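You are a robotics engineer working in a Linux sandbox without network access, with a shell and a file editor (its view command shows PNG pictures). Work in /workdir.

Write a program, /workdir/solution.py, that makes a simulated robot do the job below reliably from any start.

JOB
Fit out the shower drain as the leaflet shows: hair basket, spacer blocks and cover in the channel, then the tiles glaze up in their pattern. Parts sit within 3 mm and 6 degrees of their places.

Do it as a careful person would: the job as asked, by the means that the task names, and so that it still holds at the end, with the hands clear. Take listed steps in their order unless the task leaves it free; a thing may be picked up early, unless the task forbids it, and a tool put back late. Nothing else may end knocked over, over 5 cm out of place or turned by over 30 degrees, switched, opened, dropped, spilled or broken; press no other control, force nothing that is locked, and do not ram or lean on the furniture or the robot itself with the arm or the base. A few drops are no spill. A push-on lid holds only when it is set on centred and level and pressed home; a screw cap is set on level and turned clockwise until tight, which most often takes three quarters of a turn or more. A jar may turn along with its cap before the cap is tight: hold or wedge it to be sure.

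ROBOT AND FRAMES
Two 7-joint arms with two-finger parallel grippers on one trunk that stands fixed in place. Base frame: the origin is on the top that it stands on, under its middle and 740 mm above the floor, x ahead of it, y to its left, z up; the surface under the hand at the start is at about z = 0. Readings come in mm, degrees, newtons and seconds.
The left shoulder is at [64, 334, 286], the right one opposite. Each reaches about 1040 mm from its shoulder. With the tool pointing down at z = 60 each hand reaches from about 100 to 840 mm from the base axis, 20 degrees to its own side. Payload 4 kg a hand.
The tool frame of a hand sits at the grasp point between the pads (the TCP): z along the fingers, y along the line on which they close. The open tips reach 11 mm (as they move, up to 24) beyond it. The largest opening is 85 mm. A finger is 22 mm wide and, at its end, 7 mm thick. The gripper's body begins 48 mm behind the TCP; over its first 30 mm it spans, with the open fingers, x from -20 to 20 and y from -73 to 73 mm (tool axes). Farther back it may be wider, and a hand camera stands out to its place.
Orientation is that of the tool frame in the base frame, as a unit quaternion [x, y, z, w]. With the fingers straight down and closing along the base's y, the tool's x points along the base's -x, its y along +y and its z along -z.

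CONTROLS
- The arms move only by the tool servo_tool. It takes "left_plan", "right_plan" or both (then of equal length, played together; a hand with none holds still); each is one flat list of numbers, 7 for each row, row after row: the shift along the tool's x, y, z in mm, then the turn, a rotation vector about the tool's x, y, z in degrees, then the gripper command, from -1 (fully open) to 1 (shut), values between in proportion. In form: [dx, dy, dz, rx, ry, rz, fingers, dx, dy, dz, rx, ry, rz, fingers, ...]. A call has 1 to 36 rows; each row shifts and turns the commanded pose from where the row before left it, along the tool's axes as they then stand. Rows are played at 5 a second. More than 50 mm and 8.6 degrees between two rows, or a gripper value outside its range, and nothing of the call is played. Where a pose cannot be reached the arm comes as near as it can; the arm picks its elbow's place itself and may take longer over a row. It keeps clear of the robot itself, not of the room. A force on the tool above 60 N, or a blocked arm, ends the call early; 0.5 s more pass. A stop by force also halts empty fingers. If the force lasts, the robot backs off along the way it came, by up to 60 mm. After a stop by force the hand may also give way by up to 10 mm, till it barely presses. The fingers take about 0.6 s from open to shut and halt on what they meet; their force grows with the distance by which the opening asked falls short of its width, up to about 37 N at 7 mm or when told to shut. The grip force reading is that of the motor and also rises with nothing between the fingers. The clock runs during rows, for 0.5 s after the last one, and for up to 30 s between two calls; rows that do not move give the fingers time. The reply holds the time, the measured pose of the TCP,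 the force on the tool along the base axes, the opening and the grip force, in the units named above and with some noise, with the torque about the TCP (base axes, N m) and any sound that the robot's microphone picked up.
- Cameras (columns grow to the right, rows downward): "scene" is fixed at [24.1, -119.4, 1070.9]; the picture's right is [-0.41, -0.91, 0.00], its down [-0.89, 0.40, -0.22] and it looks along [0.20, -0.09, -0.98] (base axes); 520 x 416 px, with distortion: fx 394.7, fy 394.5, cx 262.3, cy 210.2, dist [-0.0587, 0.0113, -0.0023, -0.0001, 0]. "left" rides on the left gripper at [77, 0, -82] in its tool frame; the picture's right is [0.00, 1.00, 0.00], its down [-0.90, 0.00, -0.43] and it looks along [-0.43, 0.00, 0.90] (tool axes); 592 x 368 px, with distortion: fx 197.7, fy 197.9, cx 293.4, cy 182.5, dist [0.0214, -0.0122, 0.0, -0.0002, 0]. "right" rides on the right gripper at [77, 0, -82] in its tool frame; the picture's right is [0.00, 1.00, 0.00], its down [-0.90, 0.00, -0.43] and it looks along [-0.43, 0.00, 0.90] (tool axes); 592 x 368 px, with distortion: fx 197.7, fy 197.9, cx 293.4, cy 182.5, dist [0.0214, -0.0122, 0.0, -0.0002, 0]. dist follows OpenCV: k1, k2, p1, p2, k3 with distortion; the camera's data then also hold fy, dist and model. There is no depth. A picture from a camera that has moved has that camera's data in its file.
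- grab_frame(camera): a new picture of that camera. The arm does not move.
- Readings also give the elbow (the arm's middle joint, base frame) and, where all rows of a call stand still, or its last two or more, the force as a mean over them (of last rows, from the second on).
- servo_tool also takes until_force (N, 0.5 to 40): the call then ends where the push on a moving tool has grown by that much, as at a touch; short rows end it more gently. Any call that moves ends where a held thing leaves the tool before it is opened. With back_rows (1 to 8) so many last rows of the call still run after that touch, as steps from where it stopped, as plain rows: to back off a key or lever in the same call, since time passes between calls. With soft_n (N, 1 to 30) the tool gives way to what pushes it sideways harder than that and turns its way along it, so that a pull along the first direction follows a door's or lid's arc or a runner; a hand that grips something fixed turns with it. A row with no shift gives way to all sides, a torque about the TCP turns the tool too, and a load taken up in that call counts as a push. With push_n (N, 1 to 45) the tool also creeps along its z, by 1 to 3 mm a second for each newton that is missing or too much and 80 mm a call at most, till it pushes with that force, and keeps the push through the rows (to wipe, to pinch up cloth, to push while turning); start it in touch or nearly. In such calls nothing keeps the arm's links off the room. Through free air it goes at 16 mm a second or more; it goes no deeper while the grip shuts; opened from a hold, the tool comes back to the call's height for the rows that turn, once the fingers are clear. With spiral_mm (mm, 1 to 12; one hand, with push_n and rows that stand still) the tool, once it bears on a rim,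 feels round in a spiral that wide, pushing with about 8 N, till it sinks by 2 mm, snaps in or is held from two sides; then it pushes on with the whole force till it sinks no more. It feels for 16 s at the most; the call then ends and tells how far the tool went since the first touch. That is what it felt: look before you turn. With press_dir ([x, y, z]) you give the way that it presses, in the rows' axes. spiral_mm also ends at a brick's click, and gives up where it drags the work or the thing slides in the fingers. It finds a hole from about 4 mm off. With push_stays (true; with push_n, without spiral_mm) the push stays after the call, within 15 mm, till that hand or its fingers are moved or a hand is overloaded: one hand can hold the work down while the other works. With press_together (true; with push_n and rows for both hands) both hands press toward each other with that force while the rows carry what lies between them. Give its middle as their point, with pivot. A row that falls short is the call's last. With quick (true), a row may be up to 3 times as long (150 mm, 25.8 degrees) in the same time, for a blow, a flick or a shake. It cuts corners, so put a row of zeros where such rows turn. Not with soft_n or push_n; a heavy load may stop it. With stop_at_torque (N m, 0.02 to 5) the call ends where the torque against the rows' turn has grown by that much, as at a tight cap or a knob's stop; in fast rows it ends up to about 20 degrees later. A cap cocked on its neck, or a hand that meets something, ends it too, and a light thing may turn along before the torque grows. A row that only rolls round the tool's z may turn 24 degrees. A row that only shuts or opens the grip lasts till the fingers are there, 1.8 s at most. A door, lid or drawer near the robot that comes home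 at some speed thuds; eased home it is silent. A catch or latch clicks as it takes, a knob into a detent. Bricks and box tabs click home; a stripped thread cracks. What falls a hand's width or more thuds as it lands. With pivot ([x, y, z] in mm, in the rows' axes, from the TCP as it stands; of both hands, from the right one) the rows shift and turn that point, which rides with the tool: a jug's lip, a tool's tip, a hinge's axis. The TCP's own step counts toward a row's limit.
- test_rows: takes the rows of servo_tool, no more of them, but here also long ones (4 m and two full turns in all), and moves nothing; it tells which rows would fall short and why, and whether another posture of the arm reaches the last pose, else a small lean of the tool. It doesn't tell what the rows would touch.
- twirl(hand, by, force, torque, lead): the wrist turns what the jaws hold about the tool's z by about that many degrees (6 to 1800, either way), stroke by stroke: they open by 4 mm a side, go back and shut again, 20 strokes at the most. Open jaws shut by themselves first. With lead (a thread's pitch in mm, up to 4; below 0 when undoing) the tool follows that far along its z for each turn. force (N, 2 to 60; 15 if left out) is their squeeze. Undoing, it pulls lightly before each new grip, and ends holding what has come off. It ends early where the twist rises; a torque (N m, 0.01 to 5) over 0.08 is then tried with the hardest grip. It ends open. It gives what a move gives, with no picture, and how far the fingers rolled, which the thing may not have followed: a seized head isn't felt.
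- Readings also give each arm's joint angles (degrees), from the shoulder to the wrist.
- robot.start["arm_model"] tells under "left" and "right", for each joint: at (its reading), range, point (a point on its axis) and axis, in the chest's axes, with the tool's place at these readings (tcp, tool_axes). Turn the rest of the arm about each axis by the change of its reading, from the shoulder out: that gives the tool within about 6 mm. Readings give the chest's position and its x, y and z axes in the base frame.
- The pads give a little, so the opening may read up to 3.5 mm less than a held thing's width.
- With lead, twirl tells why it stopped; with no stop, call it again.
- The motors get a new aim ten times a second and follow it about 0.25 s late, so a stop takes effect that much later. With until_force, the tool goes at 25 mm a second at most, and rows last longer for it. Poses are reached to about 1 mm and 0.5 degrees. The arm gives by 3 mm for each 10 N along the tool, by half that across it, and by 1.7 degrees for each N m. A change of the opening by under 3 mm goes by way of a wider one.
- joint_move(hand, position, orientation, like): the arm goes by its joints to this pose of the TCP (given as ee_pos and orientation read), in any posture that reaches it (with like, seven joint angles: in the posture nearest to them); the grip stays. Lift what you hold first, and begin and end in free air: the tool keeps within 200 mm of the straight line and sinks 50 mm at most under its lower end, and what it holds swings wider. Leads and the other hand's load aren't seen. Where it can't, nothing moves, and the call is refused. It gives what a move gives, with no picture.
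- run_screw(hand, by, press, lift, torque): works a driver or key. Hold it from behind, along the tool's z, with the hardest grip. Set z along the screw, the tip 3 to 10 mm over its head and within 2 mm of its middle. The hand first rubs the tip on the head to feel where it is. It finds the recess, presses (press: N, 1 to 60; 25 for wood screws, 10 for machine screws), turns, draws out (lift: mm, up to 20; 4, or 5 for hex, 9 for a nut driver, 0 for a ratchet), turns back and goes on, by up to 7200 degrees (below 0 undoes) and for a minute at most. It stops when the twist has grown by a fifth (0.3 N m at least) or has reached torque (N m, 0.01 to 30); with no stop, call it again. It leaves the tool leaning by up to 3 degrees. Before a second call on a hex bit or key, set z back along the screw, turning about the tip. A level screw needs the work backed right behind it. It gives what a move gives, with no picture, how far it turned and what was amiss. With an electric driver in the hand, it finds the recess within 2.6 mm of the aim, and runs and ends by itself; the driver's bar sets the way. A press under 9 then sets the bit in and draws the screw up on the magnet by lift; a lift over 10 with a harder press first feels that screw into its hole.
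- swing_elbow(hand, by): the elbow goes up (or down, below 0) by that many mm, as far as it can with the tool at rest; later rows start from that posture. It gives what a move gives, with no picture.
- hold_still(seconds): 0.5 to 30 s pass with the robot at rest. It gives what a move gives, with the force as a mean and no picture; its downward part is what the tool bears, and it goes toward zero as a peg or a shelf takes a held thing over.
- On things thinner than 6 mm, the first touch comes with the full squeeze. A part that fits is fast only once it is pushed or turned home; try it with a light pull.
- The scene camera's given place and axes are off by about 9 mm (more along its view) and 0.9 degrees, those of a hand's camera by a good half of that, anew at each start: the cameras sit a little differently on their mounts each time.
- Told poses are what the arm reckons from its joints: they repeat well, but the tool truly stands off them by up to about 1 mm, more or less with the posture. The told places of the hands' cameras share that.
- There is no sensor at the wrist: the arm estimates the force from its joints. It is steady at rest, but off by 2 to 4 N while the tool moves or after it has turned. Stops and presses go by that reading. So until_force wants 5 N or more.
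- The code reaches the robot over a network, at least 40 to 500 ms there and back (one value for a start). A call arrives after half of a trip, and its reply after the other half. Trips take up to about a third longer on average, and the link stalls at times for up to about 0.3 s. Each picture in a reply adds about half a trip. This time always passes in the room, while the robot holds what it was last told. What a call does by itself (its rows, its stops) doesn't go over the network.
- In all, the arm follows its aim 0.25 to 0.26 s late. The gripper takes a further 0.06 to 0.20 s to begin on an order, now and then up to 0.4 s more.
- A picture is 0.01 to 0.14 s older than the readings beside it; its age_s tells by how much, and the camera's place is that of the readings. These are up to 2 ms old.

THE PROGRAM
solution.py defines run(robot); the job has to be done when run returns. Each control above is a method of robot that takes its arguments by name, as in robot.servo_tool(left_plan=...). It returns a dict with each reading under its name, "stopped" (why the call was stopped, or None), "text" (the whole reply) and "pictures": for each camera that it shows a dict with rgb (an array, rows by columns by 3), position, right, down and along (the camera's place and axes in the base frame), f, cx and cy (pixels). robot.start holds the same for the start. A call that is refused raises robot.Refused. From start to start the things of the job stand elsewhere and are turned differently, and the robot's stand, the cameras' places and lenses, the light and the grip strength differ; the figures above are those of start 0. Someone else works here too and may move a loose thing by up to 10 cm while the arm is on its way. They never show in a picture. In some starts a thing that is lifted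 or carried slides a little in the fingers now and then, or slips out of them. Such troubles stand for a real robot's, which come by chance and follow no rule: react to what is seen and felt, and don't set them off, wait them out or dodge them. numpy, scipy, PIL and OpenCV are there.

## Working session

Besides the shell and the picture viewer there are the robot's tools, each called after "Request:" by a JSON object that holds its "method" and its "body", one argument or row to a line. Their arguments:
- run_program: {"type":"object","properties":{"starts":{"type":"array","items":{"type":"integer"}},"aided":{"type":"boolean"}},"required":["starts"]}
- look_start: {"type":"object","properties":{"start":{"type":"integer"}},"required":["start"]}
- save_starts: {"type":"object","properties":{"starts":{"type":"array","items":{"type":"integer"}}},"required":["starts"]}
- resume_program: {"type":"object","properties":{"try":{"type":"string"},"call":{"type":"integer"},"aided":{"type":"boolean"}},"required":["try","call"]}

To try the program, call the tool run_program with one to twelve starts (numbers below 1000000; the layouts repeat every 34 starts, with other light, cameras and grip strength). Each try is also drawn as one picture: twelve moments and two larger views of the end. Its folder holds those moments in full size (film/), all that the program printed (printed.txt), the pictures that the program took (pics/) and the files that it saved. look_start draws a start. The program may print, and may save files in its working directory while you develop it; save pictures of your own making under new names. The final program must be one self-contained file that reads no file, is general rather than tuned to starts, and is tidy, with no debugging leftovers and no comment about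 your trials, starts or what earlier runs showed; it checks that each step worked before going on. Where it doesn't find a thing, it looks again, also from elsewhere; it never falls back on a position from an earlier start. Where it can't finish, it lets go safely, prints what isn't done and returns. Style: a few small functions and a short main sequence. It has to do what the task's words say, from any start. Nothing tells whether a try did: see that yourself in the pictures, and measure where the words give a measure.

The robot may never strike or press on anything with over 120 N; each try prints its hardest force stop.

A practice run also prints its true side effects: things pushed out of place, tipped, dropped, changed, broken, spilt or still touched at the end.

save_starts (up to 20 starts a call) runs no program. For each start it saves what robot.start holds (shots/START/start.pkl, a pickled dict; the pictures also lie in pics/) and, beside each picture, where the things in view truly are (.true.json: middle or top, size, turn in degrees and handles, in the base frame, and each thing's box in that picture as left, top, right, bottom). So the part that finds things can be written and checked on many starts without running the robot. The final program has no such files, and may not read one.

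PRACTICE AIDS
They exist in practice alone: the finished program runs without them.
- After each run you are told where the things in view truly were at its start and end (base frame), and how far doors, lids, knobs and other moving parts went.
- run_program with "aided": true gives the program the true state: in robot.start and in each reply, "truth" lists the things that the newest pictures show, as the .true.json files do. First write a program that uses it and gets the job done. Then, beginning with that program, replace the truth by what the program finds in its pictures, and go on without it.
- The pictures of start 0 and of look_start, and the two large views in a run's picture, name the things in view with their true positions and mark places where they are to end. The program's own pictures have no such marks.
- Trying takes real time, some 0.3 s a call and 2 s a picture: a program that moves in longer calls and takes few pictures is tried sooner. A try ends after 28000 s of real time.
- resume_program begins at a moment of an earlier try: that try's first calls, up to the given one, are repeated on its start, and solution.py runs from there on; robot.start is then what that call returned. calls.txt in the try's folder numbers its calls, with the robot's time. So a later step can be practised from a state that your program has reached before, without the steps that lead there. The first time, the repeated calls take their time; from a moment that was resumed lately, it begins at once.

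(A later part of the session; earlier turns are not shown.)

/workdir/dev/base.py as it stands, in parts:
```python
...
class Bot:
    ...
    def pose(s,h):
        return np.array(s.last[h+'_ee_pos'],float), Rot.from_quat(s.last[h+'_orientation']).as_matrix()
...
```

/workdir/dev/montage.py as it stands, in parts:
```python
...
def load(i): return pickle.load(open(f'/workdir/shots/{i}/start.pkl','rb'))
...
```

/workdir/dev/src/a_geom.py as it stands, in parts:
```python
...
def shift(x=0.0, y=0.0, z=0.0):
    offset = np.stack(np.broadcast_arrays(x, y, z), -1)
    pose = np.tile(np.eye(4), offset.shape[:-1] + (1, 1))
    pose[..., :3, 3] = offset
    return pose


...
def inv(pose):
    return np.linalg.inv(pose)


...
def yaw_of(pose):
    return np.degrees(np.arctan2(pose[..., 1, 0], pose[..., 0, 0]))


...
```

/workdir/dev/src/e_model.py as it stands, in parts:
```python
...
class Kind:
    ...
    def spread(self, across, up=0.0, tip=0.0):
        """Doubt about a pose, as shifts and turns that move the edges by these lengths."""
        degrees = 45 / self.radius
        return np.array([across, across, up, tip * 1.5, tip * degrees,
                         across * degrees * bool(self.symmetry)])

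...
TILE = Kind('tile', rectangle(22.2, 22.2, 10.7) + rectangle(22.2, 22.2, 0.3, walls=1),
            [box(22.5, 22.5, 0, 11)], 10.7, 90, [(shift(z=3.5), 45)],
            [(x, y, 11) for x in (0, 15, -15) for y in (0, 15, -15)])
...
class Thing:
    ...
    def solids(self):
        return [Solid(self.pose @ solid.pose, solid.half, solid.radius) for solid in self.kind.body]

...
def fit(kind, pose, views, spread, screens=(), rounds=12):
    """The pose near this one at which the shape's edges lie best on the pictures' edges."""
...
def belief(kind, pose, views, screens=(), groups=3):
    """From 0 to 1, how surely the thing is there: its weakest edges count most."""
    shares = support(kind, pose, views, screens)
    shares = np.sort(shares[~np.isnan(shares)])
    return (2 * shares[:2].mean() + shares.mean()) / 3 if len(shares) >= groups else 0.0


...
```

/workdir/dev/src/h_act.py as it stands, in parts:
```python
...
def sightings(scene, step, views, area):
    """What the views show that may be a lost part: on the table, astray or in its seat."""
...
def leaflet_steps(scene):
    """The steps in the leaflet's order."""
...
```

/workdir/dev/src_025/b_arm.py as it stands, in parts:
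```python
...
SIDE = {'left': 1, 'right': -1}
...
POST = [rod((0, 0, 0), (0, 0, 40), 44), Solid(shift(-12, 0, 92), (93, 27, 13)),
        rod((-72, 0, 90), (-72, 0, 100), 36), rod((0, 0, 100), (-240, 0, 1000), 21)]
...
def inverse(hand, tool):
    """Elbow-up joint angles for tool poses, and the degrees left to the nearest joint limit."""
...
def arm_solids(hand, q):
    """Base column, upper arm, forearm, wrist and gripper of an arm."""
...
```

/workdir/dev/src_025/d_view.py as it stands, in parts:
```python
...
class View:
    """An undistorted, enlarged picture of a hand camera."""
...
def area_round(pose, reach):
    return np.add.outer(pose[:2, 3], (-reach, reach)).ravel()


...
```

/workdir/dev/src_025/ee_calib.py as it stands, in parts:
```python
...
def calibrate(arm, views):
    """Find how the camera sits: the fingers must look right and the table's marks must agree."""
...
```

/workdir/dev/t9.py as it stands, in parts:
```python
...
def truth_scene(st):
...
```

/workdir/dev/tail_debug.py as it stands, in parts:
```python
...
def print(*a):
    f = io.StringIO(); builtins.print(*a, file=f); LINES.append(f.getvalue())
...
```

View /workdir/dev/a.png

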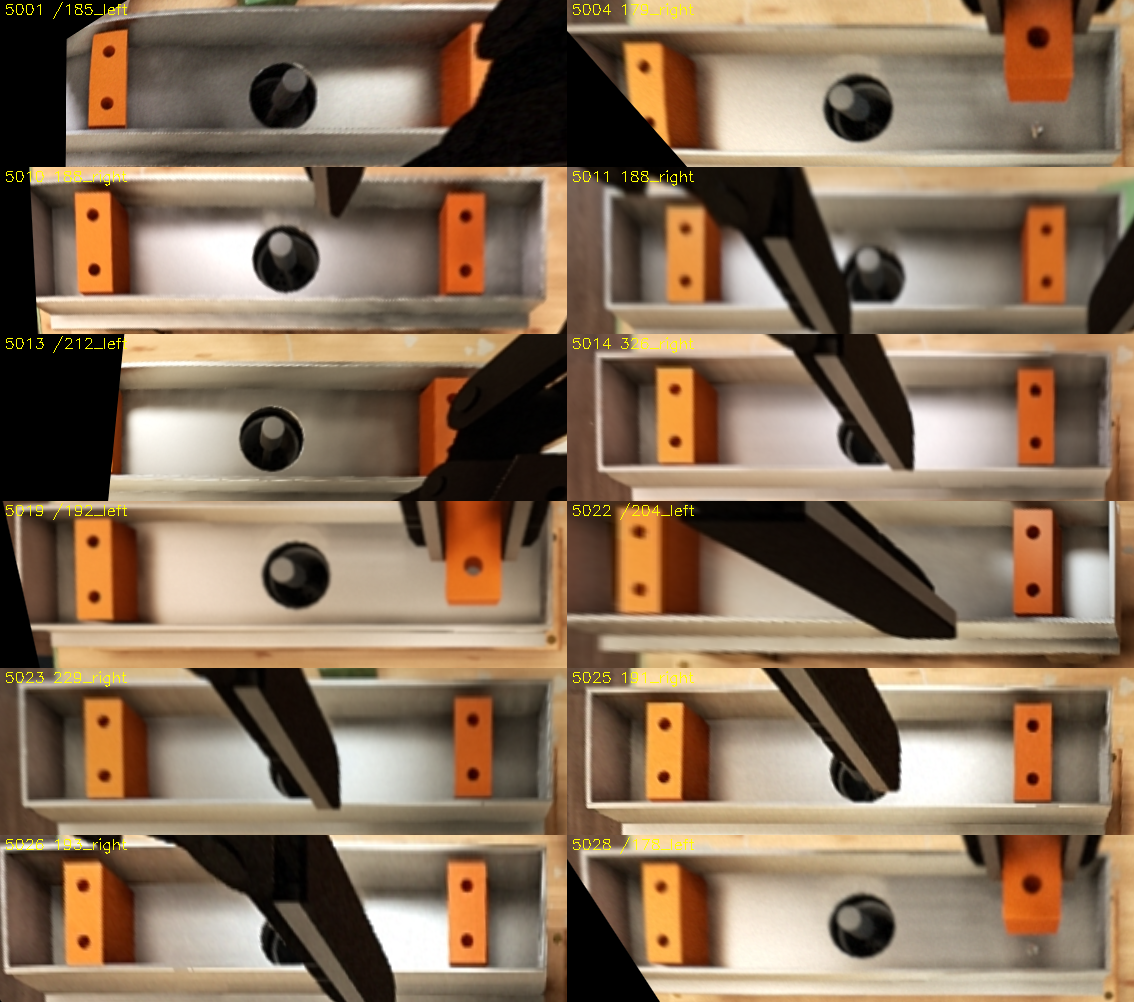

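```bash
cd /workdir; grep -nE 'open\(|pickle|truth|print\(|TODO|start ?[0-9]|trial|debug' solution.py; awk 'length>100' solution.py | wc -l; grep -n '#' solution.py | grep -v -- '-----' | cut -c1-130; python3 - <<'EOF'
import ast,re
s=open('solution.py').read(); t=ast.parse(s)
names=[n.name for n in ast.walk(t) if isinstance(n,(ast.FunctionDef,ast.ClassDef))]+[x.id for n in t.body if isinstance(n,ast.Assign) for g in n.targets for x in ast.walk(g) if isinstance(x,ast.Name)]+[a.asname or a.name for n in t.body if isinstance(n,(ast.Import,ast.ImportFrom)) for a in n.names]
print('unused:',[n for n in names if len(re.findall(r'\b'+n+r'\b',s))<2])
EOF
```

```text
1567:        print(f'Stopped: {trouble}. Not done: {undone if steps else "the whole job"}.')
0
120:BERTH = 17.0        # the gap that the robot keeps to its own body
441:# A shape is a list of edge points: place, direction, the way its face looks, group and shade.
442:# Groups 0 to 3 are the four sides, group 4 is a telling mark and group 5 is faint detail.
443:# Inner faces of steel look dark: shade is 1 if such a face is over the edge, -1 if under it.
482:    level: float            # height of the outline that it is searched by
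483:    symmetry: float = 180   # the turn after which it looks the same; 0 if round
484:    grips: tuple = ()       # place of the finger tips and width; the first is the one to fit it by
485:    touch: tuple = ()       # where a finger may press on it to drag it, the best place first
486:    rolls: tuple = ()       # if it lies wrongly: its middle's heights as quarter turns right it
505:PATTERN = ('green', 'white', 'blue')        # from the middle of the cover to its ends
506:BARE = 'bare'                               # the back of a tile
508:         'orange': (0.43, 0.65), BARE: (-0.05, -0.09)}      # against the table's
552:    gauged: dict = field(default_factory=dict)      # its pose as each hand measured it
553:    tiled: list = field(default_factory=list)       # the seats on it that hold a tile
863:    scene.robot.hold_still(seconds=0.5)     # keeps the link alive through a long search
936:    action: str                 # 'seat', 'set down', 'drag' or 'turn over'
940:    hold: np.ndarray            # the tool in the part's frame
943:    up: tuple = UP              # the line along which the hand comes and goes
1117:        best.cost += 10     # it may lie askew, so it is best laid flat on the table first
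1139:    tolerance: float = 4.5      # a part in a hole, on pins or in a cell cannot be far off
1140:    proud: float = 1.4          # how far a tile's face may be felt to stand too high
1141:    felt: bool = False          # whether the part was felt to go right down
1270:# The depth of each part's seat, and how far short of its floor the hand may stop.
1272:SLIDE = 1.8         # the least slide in the fingers that the camera tells
1386:            step.base.gauged.clear()    # a tile that bears on it may push it along
1477:    with suppress(Trouble):     # the next look tells whether it worked
unused: ['run', 'ndimage']
```

```bash
cd /workdir; grep -n ndimage solution.py; sed -i '/^from scipy import ndimage$/d' dev/src/a_geom.py; dev/build.sh; diff solution.py dev/solution_027.py; cp solution.py dev/solution_028.py
python3 - <<'EOF'
import importlib.util as u
s=u.spec_from_file_location('solution','/workdir/solution.py'); m=u.module_from_spec(s); import sys; sys.modules['solution']=m; s.loader.exec_module(m); print('imports ok', m.run)
import glob,cv2,numpy as np
fs=[f for f in sorted(glob.glob('/workdir/runs/027_start5022/pics/*.png')) if 'scene' not in f and 185<int(f.split('/')[-1].split('_')[0])<212]
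print([f[-13:] for f in fs]); ims=[cv2.resize(cv2.imread(f),(444,276)) for f in fs[:4]]
cv2.imwrite('/workdir/dev/b.png',np.vstack([np.hstack(ims[:2]),np.hstack((ims+ims)[2:4])]))
EOF
```

```text
11:from scipy import ndimage
1568 solution.py
10a11
> from scipy import ndimage
imports ok <function run at 0x7f3478c61760>
['/190_left.png', '/197_left.png', '/204_left.png', '/210_left.png']
```

View /workdir/dev/b.png

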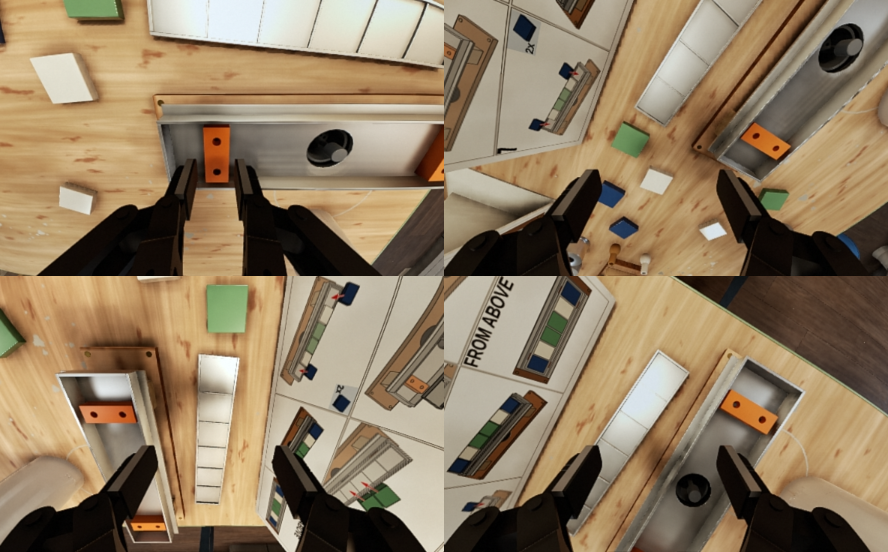

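Request:
{"method": "run_program", "body": {
  "starts": [6018,6019,6020,6023,6027,6028,6032,6038,6047,6049],
  "aided": false
}}

```text
start 6018: the program ran to its end; ended at 1654 s after 908 calls; force stops 0; side effects: none; picture: runs/028_start6018/film.png
truly, at the start (base frame, mm): hair basket middle [81.0, -224.0, 23.0], turned 68.0 degrees; spacer block middle [-27.0, -207.0, 7.0], turned 151.0 degrees; spacer block middle [215.0, -435.0, 7.0], turned -101.0 degrees; drain cover middle [424.0, -448.0, 4.0], turned 85.0 degrees; blue mosaic tile middle [429.0, -127.0, 6.0], turned -116.0 degrees; white mosaic tile middle [362.0, -235.0, 6.0], turned 175.0 degrees; green mosaic tile middle [300.0, -162.0, 6.0], turned 90.0 degrees; green mosaic tile middle [200.0, -219.0, 6.0], turned -92.0 degrees; white mosaic tile middle [242.0, -49.0, 6.0], turned 72.0 degrees; blue mosaic tile middle [445.0, -224.0, 6.0], turned 26.0 degrees; jet leaflet middle [594.0, 137.0, 133.0], turned -90.0 degrees; drain leaflet middle [594.0, -393.0, 133.0], turned -90.0 degrees; chrome trim ring middle [425.0, 47.0, 17.0], turned -90.0 degrees; retainer nut middle [410.0, 137.0, 11.0], turned -90.0 degrees; furred jet nozzle middle [340.0, 12.0, 18.0], turned -90.0 degrees; seat ring middle [410.0, 207.0, 5.0], turned -90.0 degrees
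truly, at the end (base frame, mm): spacer block middle [296.0, -373.0, 53.0], turned 90.0 degrees; spacer block middle [295.0, -593.0, 53.0], turned -90.0 degrees; drain cover middle [296.0, -483.0, 64.0], turned 90.0 degrees; blue mosaic tile middle [295.0, -360.0, 70.0], turned 180.0 degrees; white mosaic tile middle [295.0, -409.0, 70.0], turned -180.0 degrees; green mosaic tile middle [295.0, -507.0, 70.0], turned 1.0 degrees; green mosaic tile middle [295.0, -459.0, 70.0], turned -180.0 degrees; white mosaic tile middle [296.0, -556.0, 70.0], turned -90.0 degrees; blue mosaic tile middle [296.0, -606.0, 70.0], turned -90.0 degrees; retainer nut middle [410.0, 137.0, 11.0], turned -90.0 degrees; jet leaflet middle [594.0, 137.0, 133.0], turned -90.0 degrees

start 6019: the program ran to its end; ended at 1305 s after 667 calls; force stops 0; side effects: none; picture: runs/028_start6019/film.png
truly, at the start (base frame, mm): hair basket middle [211.0, -81.0, 23.0], turned -35.0 degrees; spacer block middle [194.0, -356.0, 7.0], turned -9.0 degrees; spacer block middle [176.0, -213.0, 7.0], turned 11.0 degrees; drain cover middle [419.0, -399.0, 4.0], turned -93.0 degrees; blue mosaic tile middle [259.0, -160.0, 6.0], turned 118.0 degrees; white mosaic tile middle [496.0, -30.0, 6.0], turned -72.0 degrees; green mosaic tile middle [407.0, -147.0, 6.0], turned 84.0 degrees; green mosaic tile middle [388.0, -51.0, 6.0], turned 13.0 degrees; white mosaic tile middle [422.0, 35.0, 6.0], turned 180.0 degrees; blue mosaic tile middle [266.0, 49.0, 6.0], turned 110.0 degrees; tall trim bell middle [370.0, -905.0, 18.0], turned -90.0 degrees; chrome trim ring middle [425.0, 147.0, 17.0], turned -90.0 degrees; drain leaflet middle [574.0, -306.0, 133.0], turned -92.0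 degrees; red cartridge middle [520.0, -920.0, 35.0], turned -90.0 degrees; furred jet nozzle middle [340.0, 112.0, 18.0], turned -90.0 degrees; lift rod middle [625.0, -920.0, 65.0], turned -90.0 degrees
truly, at the end (base frame, mm): spacer block middle [295.0, -494.0, 53.0], turned -90.0 degrees; spacer block middle [296.0, -274.0, 53.0], turned 90.0 degrees; drain cover middle [295.0, -383.0, 64.0], turned -90.0 degrees; blue mosaic tile middle [295.0, -506.0, 70.0], turned -90.0 degrees; white mosaic tile middle [295.0, -457.0, 70.0], turned 90.0 degrees; green mosaic tile middle [295.0, -408.0, 70.0], turned 0.0 degrees; green mosaic tile middle [295.0, -359.0, 70.0], turned 0.0 degrees; white mosaic tile middle [295.0, -310.0, 70.0], turned -180.0 degrees; blue mosaic tile middle [294.0, -261.0, 70.0], turned 90.0 degrees; retainer nut middle [410.0, 237.0, 11.0], turned -90.0 degrees; seat ring middle [410.0, 307.0, 5.0], turned -90.0 degrees; red scrap tray middle [290.0, 389.0, 13.0], turned -90.0 degrees; jet leaflet middle [594.0, 237.0, 133.0], turned -90.0 degrees; chrome trim ring middle [425.0, 147.0, 17.0], turned -90.0 degrees; furred jet nozzle middle [340.0, 112.0, 18.0], turned -90.0 degrees; white jet nozzle middle [260.0, 112.0, 18.0], turned -90.0 degrees

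start 6020: the program ran to its end; ended at 1137 s after 501 calls; force stops 0; side effects: none; picture: runs/028_start6020/film.png
truly, at the start (base frame, mm): hair basket middle [259.0, -20.0, 23.0], turned 65.0 degrees; spacer block middle [189.0, -402.0, 7.0], turned -93.0 degrees; spacer block middle [9.0, -117.0, 7.0], turned -63.0 degrees; drain cover middle [418.0, -398.0, 4.0], turned -94.0 degrees; blue mosaic tile middle [385.0, -68.0, 6.0], turned 121.0 degrees; white mosaic tile middle [367.0, 48.0, 6.0], turned 125.0 degrees; green mosaic tile middle [485.0, -21.0, 6.0], turned -125.0 degrees; green mosaic tile middle [192.0, -140.0, 6.0], turned -57.0 degrees; white mosaic tile middle [436.0, -176.0, 6.0], turned 170.0 degrees; blue mosaic tile middle [283.0, -142.0, 6.0], turned 111.0 degrees; jet leaflet middle [594.0, 237.0, 133.0], turned -90.0 degrees; chrome trim ring middle [425.0, 147.0, 17.0], turned -90.0 degrees; drain leaflet middle [583.0, -329.0, 133.0], turned -91.0 degrees; furred jet nozzle middle [340.0, 112.0, 18.0], turned -90.0 degrees; retainer nut middle [410.0, 237.0, 11.0], turned -90.0 degrees; white jet nozzle middle [260.0, 112.0, 18.0], turned -90.0 degrees
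truly, at the end (base frame, mm): spacer block middle [296.0, -273.0, 53.0], turned -90.0 degrees; spacer block middle [296.0, -493.0, 53.0], turned -90.0 degrees; drain cover middle [296.0, -384.0, 64.0], turned -90.0 degrees; blue mosaic tile middle [296.0, -261.0, 70.0], turned 90.0 degrees; white mosaic tile middle [296.0, -311.0, 70.0], turned 90.0 degrees; green mosaic tile middle [296.0, -407.0, 70.0], turned -90.0 degrees; green mosaic tile middle [296.0, -359.0, 70.0], turned -90.0 degrees; white mosaic tile middle [296.0, -457.0, 70.0], turned -90.0 degrees; blue mosaic tile middle [295.0, -506.0, 70.0], turned 0.0 degrees; retainer nut middle [410.0, 237.0, 11.0], turned -90.0 degrees; seat ring middle [410.0, 307.0, 5.0], turned -90.0 degrees; red scrap tray middle [290.0, 389.0, 13.0], turned -90.0 degrees; jet leaflet middle [594.0, 237.0, 133.0], turned -90.0 degrees; chrome trim ring middle [425.0, 147.0, 17.0], turned -90.0 degrees; furred jet nozzle middle [340.0, 112.0, 18.0], turned -90.0 degrees; white jet nozzle middle [260.0, 112.0, 18.0], turned -90.0 degrees

start 6023: the program ran to its end; ended at 1489 s after 751 calls; force stops 0; side effects: none; picture: runs/028_start6023/film.png
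truly, at the start (base frame, mm): hair basket middle [5.0, 136.0, 23.0], turned -8.0 degrees; spacer block middle [28.0, -135.0, 7.0], turned -3.0 degrees; spacer block middle [99.0, -46.0, 7.0], turned -17.0 degrees; drain cover middle [309.0, -227.0, 4.0], turned -92.0 degrees; blue mosaic tile middle [264.0, 45.0, 6.0], turned -83.0 degrees; white mosaic tile middle [100.0, 106.0, 6.0], turned 137.0 degrees; green mosaic tile middle [256.0, 244.0, 6.0], turned 79.0 degrees; green mosaic tile middle [-8.0, 208.0, 6.0], turned 112.0 degrees; white mosaic tile middle [341.0, -22.0, 6.0], turned 12.0 degrees; blue mosaic tile middle [290.0, 142.0, 6.0], turned 57.0 degrees; drain leaflet middle [488.0, -101.0, 133.0], turned -90.0 degrees; jet leaflet middle [494.0, 437.0, 133.0], turned -90.0 degrees; chrome trim ring middle [325.0, 347.0, 17.0], turned -90.0 degrees; furred jet nozzle middle [240.0, 312.0, 18.0], turned -90.0 degrees; retainer nut middle [310.0, 437.0, 11.0], turned -90.0 degrees; white jet nozzle middle [160.0, 312.0, 18.0], turned -90.0 degrees
truly, at the end (base frame, mm): spacer block middle [195.0, -293.0, 53.0], turned 89.0 degrees; drain cover middle [195.0, -183.0, 64.0], turned -90.0 degrees; blue mosaic tile middle [196.0, -306.0, 70.0], turned -90.0 degrees; white mosaic tile middle [196.0, -257.0, 70.0], turned -90.0 degrees; green mosaic tile middle [196.0, -159.0, 70.0], turned 0.0 degrees; green mosaic tile middle [195.0, -208.0, 70.0], turned -90.0 degrees; white mosaic tile middle [196.0, -110.0, 70.0], turned 90.0 degrees; blue mosaic tile middle [195.0, -61.0, 70.0], turned 0.0 degrees; jet leaflet middle [494.0, 437.0, 133.0], turned -90.0 degrees; tall trim bell middle [270.0, -705.0, 18.0], turned -90.0 degrees; retainer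 nut middle [310.0, 437.0, 11.0], turned -90.0 degrees; base ring middle [270.0, -795.0, 4.0], turned -90.0 degrees; red cartridge middle [420.0, -720.0, 35.0], turned -90.0 degrees; seat ring middle [310.0, 507.0, 5.0], turned -90.0 degrees; lift rod middle [525.0, -720.0, 65.0], turned -90.0 degrees

start 6027: the program ran to its end; ended at 1214 s after 542 calls; force stops 0; side effects: none; picture: runs/028_start6027/film.png
truly, at the start (base frame, mm): hair basket middle [387.0, -212.0, 23.0], turned 101.0 degrees; spacer block middle [156.0, -254.0, 7.0], turned -74.0 degrees; spacer block middle [228.0, -187.0, 7.0], turned 169.0 degrees; drain cover middle [391.0, -402.0, 4.0], turned -88.0 degrees; blue mosaic tile middle [366.0, -139.0, 6.0], turned 118.0 degrees; white mosaic tile middle [158.0, -399.0, 6.0], turned 44.0 degrees; green mosaic tile middle [268.0, -39.0, 6.0], turned -118.0 degrees; green mosaic tile middle [382.0, -50.0, 6.0], turned 80.0 degrees; white mosaic tile middle [148.0, -102.0, 6.0], turned -62.0 degrees; blue mosaic tile middle [107.0, 30.0, 6.0], turned 165.0 degrees; drain leaflet middle [570.0, -209.0, 133.0], turned -94.0 degrees; chrome trim ring middle [425.0, 147.0, 17.0], turned -90.0 degrees; furred jet nozzle middle [340.0, 112.0, 18.0], turned -90.0 degrees; white jet nozzle middle [260.0, 112.0, 18.0], turned -90.0 degrees; jet leaflet middle [594.0, 237.0, 133.0], turned -90.0 degrees; retainer nut middle [410.0, 237.0, 11.0], turned -90.0 degrees
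truly, at the end (base frame, mm): spacer block middle [295.0, -493.0, 53.0], turned 90.0 degrees; spacer block middle [296.0, -273.0, 53.0], turned -90.0 degrees; drain cover middle [295.0, -383.0, 64.0], turned -90.0 degrees; blue mosaic tile middle [295.0, -505.0, 70.0], turned 0.0 degrees; white mosaic tile middle [296.0, -309.0, 70.0], turned 90.0 degrees; green mosaic tile middle [296.0, -359.0, 70.0], turned 179.0 degrees; green mosaic tile middle [295.0, -408.0, 70.0], turned -90.0 degrees; white mosaic tile middle [294.0, -457.0, 70.0], turned 180.0 degrees; blue mosaic tile middle [296.0, -261.0, 70.0], turned -90.0 degrees; retainer nut middle [410.0, 237.0, 11.0], turned -90.0 degrees; seat ring middle [410.0, 307.0, 5.0], turned -90.0 degrees; red scrap tray middle [290.0, 389.0, 13.0], turned -90.0 degrees; jet leaflet middle [594.0, 237.0, 133.0], turned -90.0 degrees; chrome trim ring middle [425.0, 147.0, 17.0], turned -90.0 degrees; furred jet nozzle middle [340.0, 112.0, 18.0], turned -90.0 degrees; white jet nozzle middle [260.0, 112.0, 18.0], turned -90.0 degrees

start 6028: the program ran to its end; ended at 1749 s after 805 calls; force stops 0; side effects: none; picture: runs/028_start6028/film.png
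truly, at the start (base frame, mm): hair basket middle [240.0, 1.0, 23.0], turned 42.0 degrees; spacer block middle [57.0, -428.0, 7.0], turned -99.0 degrees; spacer block middle [156.0, -12.0, 7.0], turned 17.0 degrees; drain cover middle [321.0, -452.0, 4.0], turned 75.0 degrees; blue mosaic tile middle [437.0, -28.0, 6.0], turned 104.0 degrees; white mosaic tile middle [22.0, -123.0, 6.0], turned -175.0 degrees; green mosaic tile middle [341.0, -235.0, 6.0], turned 122.0 degrees; green mosaic tile middle [98.0, -160.0, 6.0], turned 125.0 degrees; white mosaic tile middle [189.0, -142.0, 6.0], turned 64.0 degrees; blue mosaic tile middle [337.0, -6.0, 6.0], turned 53.0 degrees; drain leaflet middle [494.0, -293.0, 133.0], turned -90.0 degrees; jet leaflet middle [494.0, 237.0, 133.0], turned -90.0 degrees; chrome trim ring middle [325.0, 147.0, 17.0], turned -90.0 degrees
truly, at the end (base frame, mm): spacer block middle [196.0, -494.0, 53.0], turned 90.0 degrees; spacer block middle [196.0, -274.0, 53.0], turned 90.0 degrees; drain cover middle [195.0, -383.0, 64.0], turned 90.0 degrees; blue mosaic tile middle [196.0, -507.0, 70.0], turned 90.0 degrees; white mosaic tile middle [196.0, -457.0, 70.0], turned -90.0 degrees; green mosaic tile middle [196.0, -407.0, 70.0], turned 90.0 degrees; green mosaic tile middle [195.0, -360.0, 70.0], turned 90.0 degrees; white mosaic tile middle [196.0, -310.0, 70.0], turned -90.0 degrees; blue mosaic tile middle [195.0, -261.0, 70.0], turned -180.0 degrees; jet leaflet middle [494.0, 237.0, 133.0], turned -90.0 degrees; retainer nut middle [310.0, 237.0, 11.0], turned -90.0 degrees; seat ring middle [310.0, 307.0, 5.0], turned -90.0 degrees; chrome trim ring middle [325.0, 147.0, 17.0], turned -90.0 degrees; red scrap tray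 middle [190.0, 389.0, 13.0], turned -90.0 degrees; furred jet nozzle middle [240.0, 112.0, 18.0], turned -90.0 degrees

start 6032: the program ran to its end; ended at 1091 s after 530 calls; force stops 0; side effects: none; picture: runs/028_start6032/film.png
truly, at the start (base frame, mm): hair basket middle [-3.0, -161.0, 23.0], turned 144.0 degrees; spacer block middle [243.0, 20.0, 7.0], turned 19.0 degrees; spacer block middle [354.0, -103.0, 7.0], turned -2.0 degrees; drain cover middle [290.0, -260.0, 4.0], turned -90.0 degrees; blue mosaic tile middle [355.0, 124.0, 6.0], turned 141.0 degrees; white mosaic tile middle [29.0, 128.0, 6.0], turned 148.0 degrees; green mosaic tile middle [339.0, -10.0, 6.0], turned 22.0 degrees; green mosaic tile middle [165.0, 44.0, 6.0], turned 39.0 degrees; white mosaic tile middle [226.0, 200.0, 6.0], turned -9.0 degrees; blue mosaic tile middle [260.0, 99.0, 6.0], turned -37.0 degrees; drain leaflet middle [496.0, -139.0, 133.0], turned -90.0 degrees; chrome trim ring middle [325.0, 297.0, 17.0], turned -90.0 degrees; jet leaflet middle [494.0, 387.0, 133.0], turned -90.0 degrees; furred jet nozzle middle [240.0, 262.0, 18.0], turned -90.0 degrees; retainer nut middle [310.0, 387.0, 11.0], turned -90.0 degrees; white jet nozzle middle [160.0, 262.0, 18.0], turned -90.0 degrees
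truly, at the end (base frame, mm): spacer block middle [194.0, -344.0, 53.0], turned 90.0 degrees; drain cover middle [195.0, -233.0, 64.0], turned -90.0 degrees; blue mosaic tile middle [195.0, -357.0, 70.0], turned 89.0 degrees; white mosaic tile middle [196.0, -160.0, 70.0], turned 180.0 degrees; green mosaic tile middle [196.0, -209.0, 70.0], turned 0.0 degrees; green mosaic tile middle [195.0, -258.0, 70.0], turned 0.0 degrees; white mosaic tile middle [195.0, -307.0, 70.0], turned 90.0 degrees; blue mosaic tile middle [196.0, -111.0, 70.0], turned -90.0 degrees; jet leaflet middle [494.0, 387.0, 133.0], turned -90.0 degrees; chrome trim ring middle [325.0, 297.0, 17.0], turned -90.0 degrees; tall trim bell middle [270.0, -755.0, 18.0], turned -90.0 degrees; retainer nut middle [310.0, 387.0, 11.0], turned -90.0 degrees; furred jet nozzle middle [240.0, 262.0, 18.0], turned -90.0 degrees; seat ring middle [310.0, 457.0, 5.0], turned -90.0 degrees; white jet nozzle middle [160.0, 262.0, 18.0], turned -90.0 degrees; red cartridge middle [420.0, -770.0, 35.0], turned -90.0 degrees

start 6038: the program ran to its end; ended at 1382 s after 664 calls; force stops 0; side effects: none; picture: runs/028_start6038/film.png
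truly, at the start (base frame, mm): hair basket middle [221.0, -10.0, 23.0], turned -36.0 degrees; spacer block middle [-23.0, -122.0, 7.0], turned 109.0 degrees; spacer block middle [139.0, -268.0, 7.0], turned 156.0 degrees; drain cover middle [364.0, -417.0, 4.0], turned -94.0 degrees; blue mosaic tile middle [395.0, -68.0, 6.0], turned 4.0 degrees; white mosaic tile middle [104.0, -21.0, 6.0], turned -53.0 degrees; green mosaic tile middle [344.0, -159.0, 6.0], turned -127.0 degrees; green mosaic tile middle [318.0, -28.0, 6.0], turned -58.0 degrees; white mosaic tile middle [160.0, -114.0, 6.0], turned 165.0 degrees; blue mosaic tile middle [243.0, -138.0, 6.0], turned -179.0 degrees; drain leaflet middle [526.0, -325.0, 133.0], turned -92.0 degrees; jet leaflet middle [544.0, 187.0, 133.0], turned -90.0 degrees; chrome trim ring middle [375.0, 97.0, 17.0], turned -90.0 degrees; furred jet nozzle middle [290.0, 62.0, 18.0], turned -90.0 degrees; retainer nut middle [360.0, 187.0, 11.0], turned -90.0 degrees; white jet nozzle middle [210.0, 62.0, 18.0], turned -90.0 degrees
truly, at the end (base frame, mm): spacer block middle [245.0, -324.0, 53.0], turned -90.0 degrees; drain cover middle [245.0, -434.0, 64.0], turned -90.0 degrees; blue mosaic tile middle [245.0, -312.0, 70.0], turned 0.0 degrees; white mosaic tile middle [246.0, -507.0, 70.0], turned -180.0 degrees; green mosaic tile middle [244.0, -409.0, 70.0], turned -180.0 degrees; green mosaic tile middle [246.0, -459.0, 70.0], turned -180.0 degrees; white mosaic tile middle [245.0, -360.0, 70.0], turned 90.0 degrees; blue mosaic tile middle [246.0, -556.0, 70.0], turned 90.0 degrees; jet leaflet middle [544.0, 187.0, 133.0], turned -90.0 degrees; retainer nut middle [360.0, 187.0, 11.0], turned -90.0 degrees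; red scrap tray middle [240.0, 339.0, 13.0], turned -90.0 degrees; chrome trim ring middle [375.0, 97.0, 17.0], turned -90.0 degrees

start 6047: the program ran to its end; ended at 1332 s after 700 calls; force stops 0; side effects: none; picture: runs/028_start6047/film.png
truly, at the start (base frame, mm): hair basket middle [52.0, -88.0, 23.0], turned 88.0 degrees; spacer block middle [290.0, -158.0, 7.0], turned 91.0 degrees; spacer block middle [156.0, -391.0, 7.0], turned -23.0 degrees; drain cover middle [450.0, -400.0, 4.0], turned -93.0 degrees; blue mosaic tile middle [129.0, -253.0, 6.0], turned 65.0 degrees; white mosaic tile middle [301.0, 41.0, 6.0], turned 37.0 degrees; green mosaic tile middle [363.0, -124.0, 6.0], turned 7.0 degrees; green mosaic tile middle [402.0, 33.0, 6.0], turned -45.0 degrees; white mosaic tile middle [201.0, -162.0, 6.0], turned 140.0 degrees; blue mosaic tile middle [512.0, -57.0, 6.0], turned -5.0 degrees; drain leaflet middle [597.0, -344.0, 133.0], turned -90.0 degrees; chrome trim ring middle [425.0, 147.0, 17.0], turned -90.0 degrees; furred jet nozzle middle [340.0, 112.0, 18.0], turned -90.0 degrees; jet leaflet middle [594.0, 237.0, 133.0], turned -90.0 degrees; white jet nozzle middle [260.0, 112.0, 18.0], turned -90.0 degrees
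truly, at the end (base frame, mm): spacer block middle [295.0, -274.0, 53.0], turned 90.0 degrees; spacer block middle [296.0, -494.0, 53.0], turned 90.0 degrees; drain cover middle [295.0, -383.0, 64.0], turned -90.0 degrees; blue mosaic tile middle [294.0, -505.0, 70.0], turned 180.0 degrees; white mosaic tile middle [296.0, -310.0, 70.0], turned 0.0 degrees; green mosaic tile middle [296.0, -359.0, 70.0], turned 0.0 degrees; green mosaic tile middle [295.0, -407.0, 70.0], turned 180.0 degrees; white mosaic tile middle [295.0, -456.0, 70.0], turned 0.0 degrees; blue mosaic tile middle [296.0, -261.0, 70.0], turned 0.0 degrees; retainer nut middle [410.0, 237.0, 11.0], turned -90.0 degrees; seat ring middle [410.0, 307.0, 5.0], turned -90.0 degrees; jet leaflet middle [594.0, 237.0, 133.0], turned -90.0 degrees; chrome trim ring middle [425.0, 147.0, 17.0], turned -90.0 degrees; furred jet nozzle middle [340.0, 112.0, 18.0], turned -90.0 degrees; white jet nozzle middle [260.0, 112.0, 18.0], turned -90.0 degrees

start 6049: the program ran to its end; ended at 985 s after 429 calls; force stops 0; side effects: none; picture: runs/028_start6049/film.png
truly, at the start (base frame, mm): hair basket middle [95.0, -47.0, 23.0], turned 1.0 degrees; spacer block middle [325.0, -112.0, 7.0], turned -55.0 degrees; spacer block middle [155.0, 35.0, 7.0], turned -140.0 degrees; drain cover middle [443.0, -365.0, 4.0], turned -85.0 degrees; blue mosaic tile middle [288.0, 43.0, 6.0], turned -16.0 degrees; white mosaic tile middle [243.0, -37.0, 6.0], turned 96.0 degrees; green mosaic tile middle [431.0, -112.0, 6.0], turned -88.0 degrees; green mosaic tile middle [238.0, -140.0, 6.0], turned -125.0 degrees; white mosaic tile middle [360.0, -42.0, 6.0], turned 17.0 degrees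; blue mosaic tile middle [582.0, -48.0, 6.0], turned -90.0 degrees; drain leaflet middle [596.0, -316.0, 133.0], turned -91.0 degrees; chrome trim ring middle [425.0, 147.0, 17.0], turned -90.0 degrees; furred jet nozzle middle [340.0, 112.0, 18.0], turned -90.0 degrees; jet leaflet middle [594.0, 237.0, 133.0], turned -90.0 degrees; white jet nozzle middle [260.0, 112.0, 18.0], turned -90.0 degrees; retainer nut middle [410.0, 237.0, 11.0], turned -90.0 degrees
truly, at the end (base frame, mm): spacer block middle [296.0, -494.0, 53.0], turned -90.0 degrees; spacer block middle [296.0, -274.0, 53.0], turned -90.0 degrees; drain cover middle [295.0, -382.0, 64.0], turned -90.0 degrees; blue mosaic tile middle [288.0, 43.0, 6.0], turned -16.0 degrees; white mosaic tile middle [243.0, -37.0, 6.0], turned 96.0 degrees; green mosaic tile middle [295.0, -358.0, 70.0], turned -89.0 degrees; green mosaic tile middle [297.0, -344.0, 80.0], turned 125.0 degrees; white mosaic tile middle [360.0, -42.0, 6.0], turned 17.0 degrees; blue mosaic tile middle [582.0, -48.0, 6.0], turned -90.0 degrees; retainer nut middle [410.0, 237.0, 11.0], turned -90.0 degrees; seat ring middle [410.0, 307.0, 5.0], turned -90.0 degrees; red scrap tray middle [290.0, 389.0, 13.0], turned -90.0 degrees; jet leaflet middle [594.0, 237.0, 133.0], turned -90.0 degrees; chrome trim ring middle [425.0, 147.0, 17.0], turned -90.0 degrees; furred jet nozzle middle [340.0, 112.0, 18.0], turned -90.0 degrees; white jet nozzle middle [260.0, 112.0, 18.0], turned -90.0 degrees
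Stopped: the green tile is nowhere to be seen. Not done: green tile, white tile, white tile, blue tile, blue tile.
```

```bash
cd /workdir; tail -112 runs/028_start6049/calls.txt | head -52 | awk '{printf "%s:%s:%s ",$1,$2,substr($4,1,1)}'; echo; ls runs/028_start6049/pics/*.png | tail -42 | xargs -n1 basename | tr '\n' ' '; cat runs/028_start6049/pics/000_left.json; echo; sed -n 1,100p dev/src/d_view.py
```

```text
318:722.1:g 319:724.2:s 320:729.1:j 321:733.9:j 322:734.9:j 323:735.2:g 324:739.5:s 325:739.8:g 326:741.4:s 327:743.0:s 328:744.8:s 329:747.5:s 330:750.2:j 331:752.4:j 332:753.4:s 333:755.4:s 334:760.4:j 335:761.5:j 336:761.8:g 337:763.4:s 338:773.8:j 339:774.9:j 340:775.2:g 341:776.8:s 342:791.8:j 343:792.8:j 344:793.2:g 345:794.7:h 346:796.3:h 347:797.8:h 348:799.2:h 349:800.8:h 350:802.4:h 351:805.7:j 352:806.7:j 353:807.0:g 354:810.7:j 355:811.1:g 356:814.1:j 357:815.4:j 358:815.8:g 359:818.7:j 360:819.0:g 361:823.0:j 362:826.7:j 363:827.7:j 364:828.0:g 365:832.5:j 366:833.6:j 367:833.9:g 368:837.0:j 369:840.0:j 
250_right.png 256_right.png 263_right.png 268_right.png 274_left.png 280_left.png 287_left.png 293_left.png 299_left.png 301_left.png 308_left.png 333_left.png 353_right.png 357_right.png 360_right.png 365_right.png 370_right.png 372_right.png 384_right.png 388_right.png 392_right.png 402_right.png 404_right.png 407_right.png 409_right.png 413_right.png 416_right.png 419_right.png 423_left.png 426_left.png 429_left.png 432_left.png 444_right.png 446_right.png 449_right.png 452_right.png 456_right.png 458_right.png 461_right.png 467_left.png 469_left.png 471_left.png {"position": [383.4, 4.0, 453.0], "right": [0.0007, 1.0, 0.0003], "down": [0.902, -0.0007, 0.4317], "along": [0.4317, -0.0001, -0.902], "f": 197.7, "cx": 293.4, "cy": 182.5, "fy": 197.9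, "dist": [0.0214, -0.0122, 0.0, -0.0002, 0], "model": "radial", "age_s": 0.025}
# ---------------------------------------------------------------- pictures

ZOOM = 2
LATTICE = np.reshape(np.meshgrid(*[np.linspace(-1, 1, 9)] * 3), (3, -1)).T
SPOKES = LATTICE / np.maximum(np.linalg.norm(LATTICE, axis=1, keepdims=True), 1e-6)


class View:
    """An undistorted, enlarged picture of a hand camera."""

    def __init__(self, arm, picture, blockers):
        self.arm, self.tool = arm, arm.tool
        self.blockers = blockers + finger_solids(self.tool, arm.opening)
        lens = np.array([[picture['f'], 0, picture['cx']],
                         [0, picture.get('fy', picture['f']), picture['cy']], [0, 0, 1]])
        self.lens = np.diag([ZOOM, ZOOM, 1]) @ lens
        rgb = np.ascontiguousarray(picture['rgb'], np.uint8)
        self.size = (ZOOM * rgb.shape[1], ZOOM * rgb.shape[0])
        maps = cv2.initUndistortRectifyMap(lens, np.array(picture.get('dist', [0.0] * 5), float),
                                           None, self.lens, self.size, cv2.CV_32FC1)
        self.rgb = cv2.remap(rgb, *maps, cv2.INTER_CUBIC)
        framed = cv2.remap(np.ones(rgb.shape[:2], np.uint8), *maps, cv2.INTER_NEAREST)
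        self.framed = cv2.erode(framed, np.ones((9, 9)), borderValue=0)
        self.uncover([])

    @property
    def camera(self):
        return self.tool @ self.arm.mount

    def pixels(self, points, pose=np.eye(4)):
        """Where points, given in the frame of one pose or of several, lie in the picture."""
        onto = np.float32(self.lens @ (inv(self.camera) @ pose)[..., :3, :])
        local = onto[..., :3] @ np.float32(points).T + onto[..., 3:]
        column, row, depth = np.moveaxis(local, -2, 0)
        return np.stack([column / depth.clip(1), row / depth.clip(1)], -1)

    def sample(self, pixels, image=None):
        image = self.rgb if image is None else image
        grid = np.asarray(pixels, np.float32).reshape(-1, pixels.shape[-2], 2)
        values = cv2.remap(image, grid, None, cv2.INTER_LINEAR)
        return values.reshape(pixels.shape[:-1] + image.shape[2:])

    def from_above(self, frame, size, image=None):
        """The picture laid onto a plane; `frame` takes (column, row) to the base frame."""
        warp = self.lens @ (inv(self.camera) @ frame)[:3, [0, 1, 3]]
        laid = cv2.warpPerspective(self.rgb if image is None else image, warp, size,
                                   flags=cv2.INTER_LINEAR | cv2.WARP_INVERSE_MAP)
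        column, row = np.meshgrid(np.arange(size[0]), np.arange(size[1]), sparse=True)
        laid[warp[2, 0] * column + warp[2, 1] * row + warp[2, 2] < 1] = 0
        return laid

    def uncover(self, solids):
        """Mark as open the pixels that look past the robot and past these solids."""
        self.open, to_camera = self.framed.copy(), inv(self.camera)
        for solid in self.blockers + solids:
            points = apply(solid.pose, LATTICE * solid.half + SPOKES * solid.radius)
            points = points[apply(to_camera, points)[:, 2] > 8]
            if len(points):
                cv2.fillConvexPoly(self.open, cv2.convexHull(np.int32(self.pixels(points))), 0)


def finger_solids(tool, opening):
    """What the gripper hides from its own camera."""
    gap, tip = opening / 2, tip_reach(opening)
    parts = [box(22, 80, -90, -46)]
    for side in (1, -1):
        parts += [box(11.5, 4.5, tip - 38, tip - 1, y=side * (gap + 3.5)),
                  box(8, 5, tip - 38, tip - 8, y=side * (gap + 9)),
                  box(20, 9, -60, tip - 37, y=side * (gap + 7)),
                  box(15, 30, -60, tip - 42, y=side * (gap + 20))]
    return [Solid(tool @ part.pose, part.half, 0.7) for part in parts]


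def area_round(pose, reach):
    return np.add.outer(pose[:2, 3], (-reach, reach)).ravel()


def ground(area, z, cell):
    """Frame and size of a grid that covers the area (x0, x1, y0, y1) at a height."""
    x0, x1, y0, y1 = area
    frame = shift(x0, y0, z) @ np.diag([cell, cell, 1, 1])
    return frame, (int((x1 - x0) / cell), int((y1 - y0) / cell))


def tint(rgb):
    """Red over green and green over blue, as logarithms."""
    return -np.diff(np.log(np.float32(rgb) + 10), axis=-1)


def bare_table(view, frame, size):
    """Where the view shows the table's own colour, and the tint of that."""
    laid, seen = view.from_above(frame, size), view.from_above(frame, size, view.open) > 0
    warm, light = tint(cv2.blur(laid, (3, 3))), laid.mean(-1)
    likely = seen & (warm.min(-1) > 0.08) & (light > 90)
    if not likely.any():
        return likely, 0
    usual = np.median(warm[likely], 0)
    share = warm / usual
    return (seen & (share.min(-1) > 0.5) & (share.max(-1) < 2.4)
            & (light > 0.4 * np.median(light[likely]))), usual
```

View /workdir/runs/028_start6049/film.png

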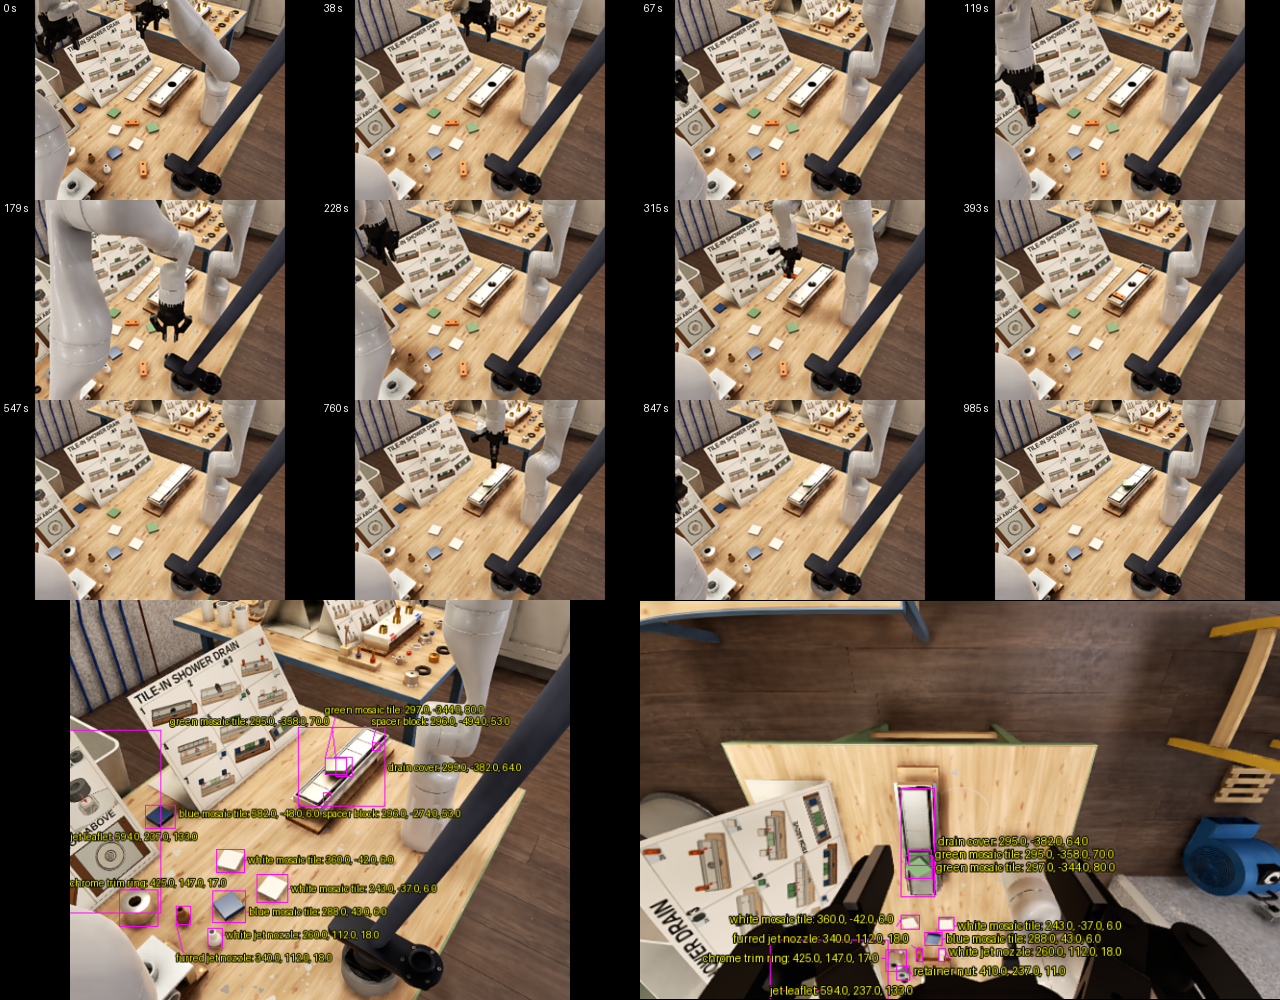

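```bash
cd /workdir; sed -n 1,57p dev/src/ee_calib.py | grep -n "def \|opening\|arm\." ; cat > dev/t64.py <<'EOF'
# 6049: the lost-part search, offline on the try's own pictures
exec(open('/workdir/dev/t9.py').read().split("if __name__")[0])
import glob,json
d='/workdir/runs/028_start6049/pics/'
def cam(j):
    T=shift(*j['position']); T[:3,:3]=Rotation.from_matrix(np.array([j['right'],j['down'],j['along']],float).T).as_matrix(); return T
sc=truth_scene(31); sc.robot.hold_still=lambda **k: None
NOM={h:sc.arms[h].mount.copy() for h in SIDE}
for h in SIDE:
    j=json.load(open(d+f'000_{h}.json')); NOM[h]=shift(77,0,-82)@np.block([[NOM[h][:3,:3],np.zeros((3,1))],[np.zeros((1,3)),np.ones((1,1))]]); sc.arms[h].mount=NOM[h].copy()
def view(f):
    h=f.split('_')[-1][:-4]; j=json.load(open(f[:-4]+'.json')); j['rgb']=cv2.imread(f)[...,::-1]; T=cam(j)@inv(NOM[h])
    sc.shared.update({h+'_ee_pos':T[:3,3],h+'_orientation':Rotation.from_matrix(T[:3,:3]).as_quat(),h+'_opening':85.0})
    return View(sc.arms[h],j,POST+arm_solids(h,inverse(h,T)[0])[:2])
fs=sorted(f for f in glob.glob(d+'*.png') if 'scene' not in f and '/000_' not in f); num=lambda f:int(f.split('/')[-1][:3])
V=[view(f) for f in fs[:11]]
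for h in SIDE: calibrate(sc.arms[h],[v for v in V if v.arm.hand==h])
steps=leaflet_steps(sc)
for s in steps[:4]: s.part.pose=s.target
twin,step=steps[4],steps[5]; twin.part.pose=twin.target; twin.base.tiled.append(twin.seat); print('twin',twin.part.pose[:3,3])
near=[view(f) for f in fs if num(f) in (384,388,392)]
print('twin seen at',fit(TILE,twin.part.pose,[view(f) for f in fs if num(f)==333],TILE.spread(3))[:3,3])
sc.things.remove(step.part)
for label in ('twin blanked','twin not blanked'):
    if 'not' in label: sc.every=lambda kind,colour='',e=sc.every: [] if kind is TILE else e(kind,colour)
    S=sightings(sc,step,near,area_round(step.target,230))
    print(label,[(t.pose[:3,3].round().tolist(),round(float(yaw_of(t.pose))),t.colour,round(float(belief(TILE,t.pose,near,sc.solids())),2)) for t in S])
ims=[cv2.resize(cv2.imread(f),(444,276)) for f in fs if num(f) in (384,388,392,402)]
cv2.imwrite('/workdir/dev/b.png',np.vstack([np.hstack(ims[:2]),np.hstack(ims[2:4])]))
EOF
time python3 dev/t64.py
```

```text
11:def finger_offset(views):
21:def table_features(view):
31:def calibrate(arm, views):
33:    arm.mount = shift(*-finger_offset(views)) @ arm.mount
42:    def turned(angles):
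43:        return from_steps((0, 0, TIP_Z, *angles)) @ shift(z=-TIP_Z) @ arm.mount
45:    def on_table(camera, rays):
49:    def misses(angles):
57:    arm.mount = turned(angles)
twin [ 295.  -358.5   64. ]
twin seen at [ 296.12 -356.88   64.  ]
twin blanked []
twin not blanked [([297.0, -343.0, 75.0], 35, 'green', 0.62)]
real	0m7.803s
user	0m8.728s
sys	0m0.400s
```

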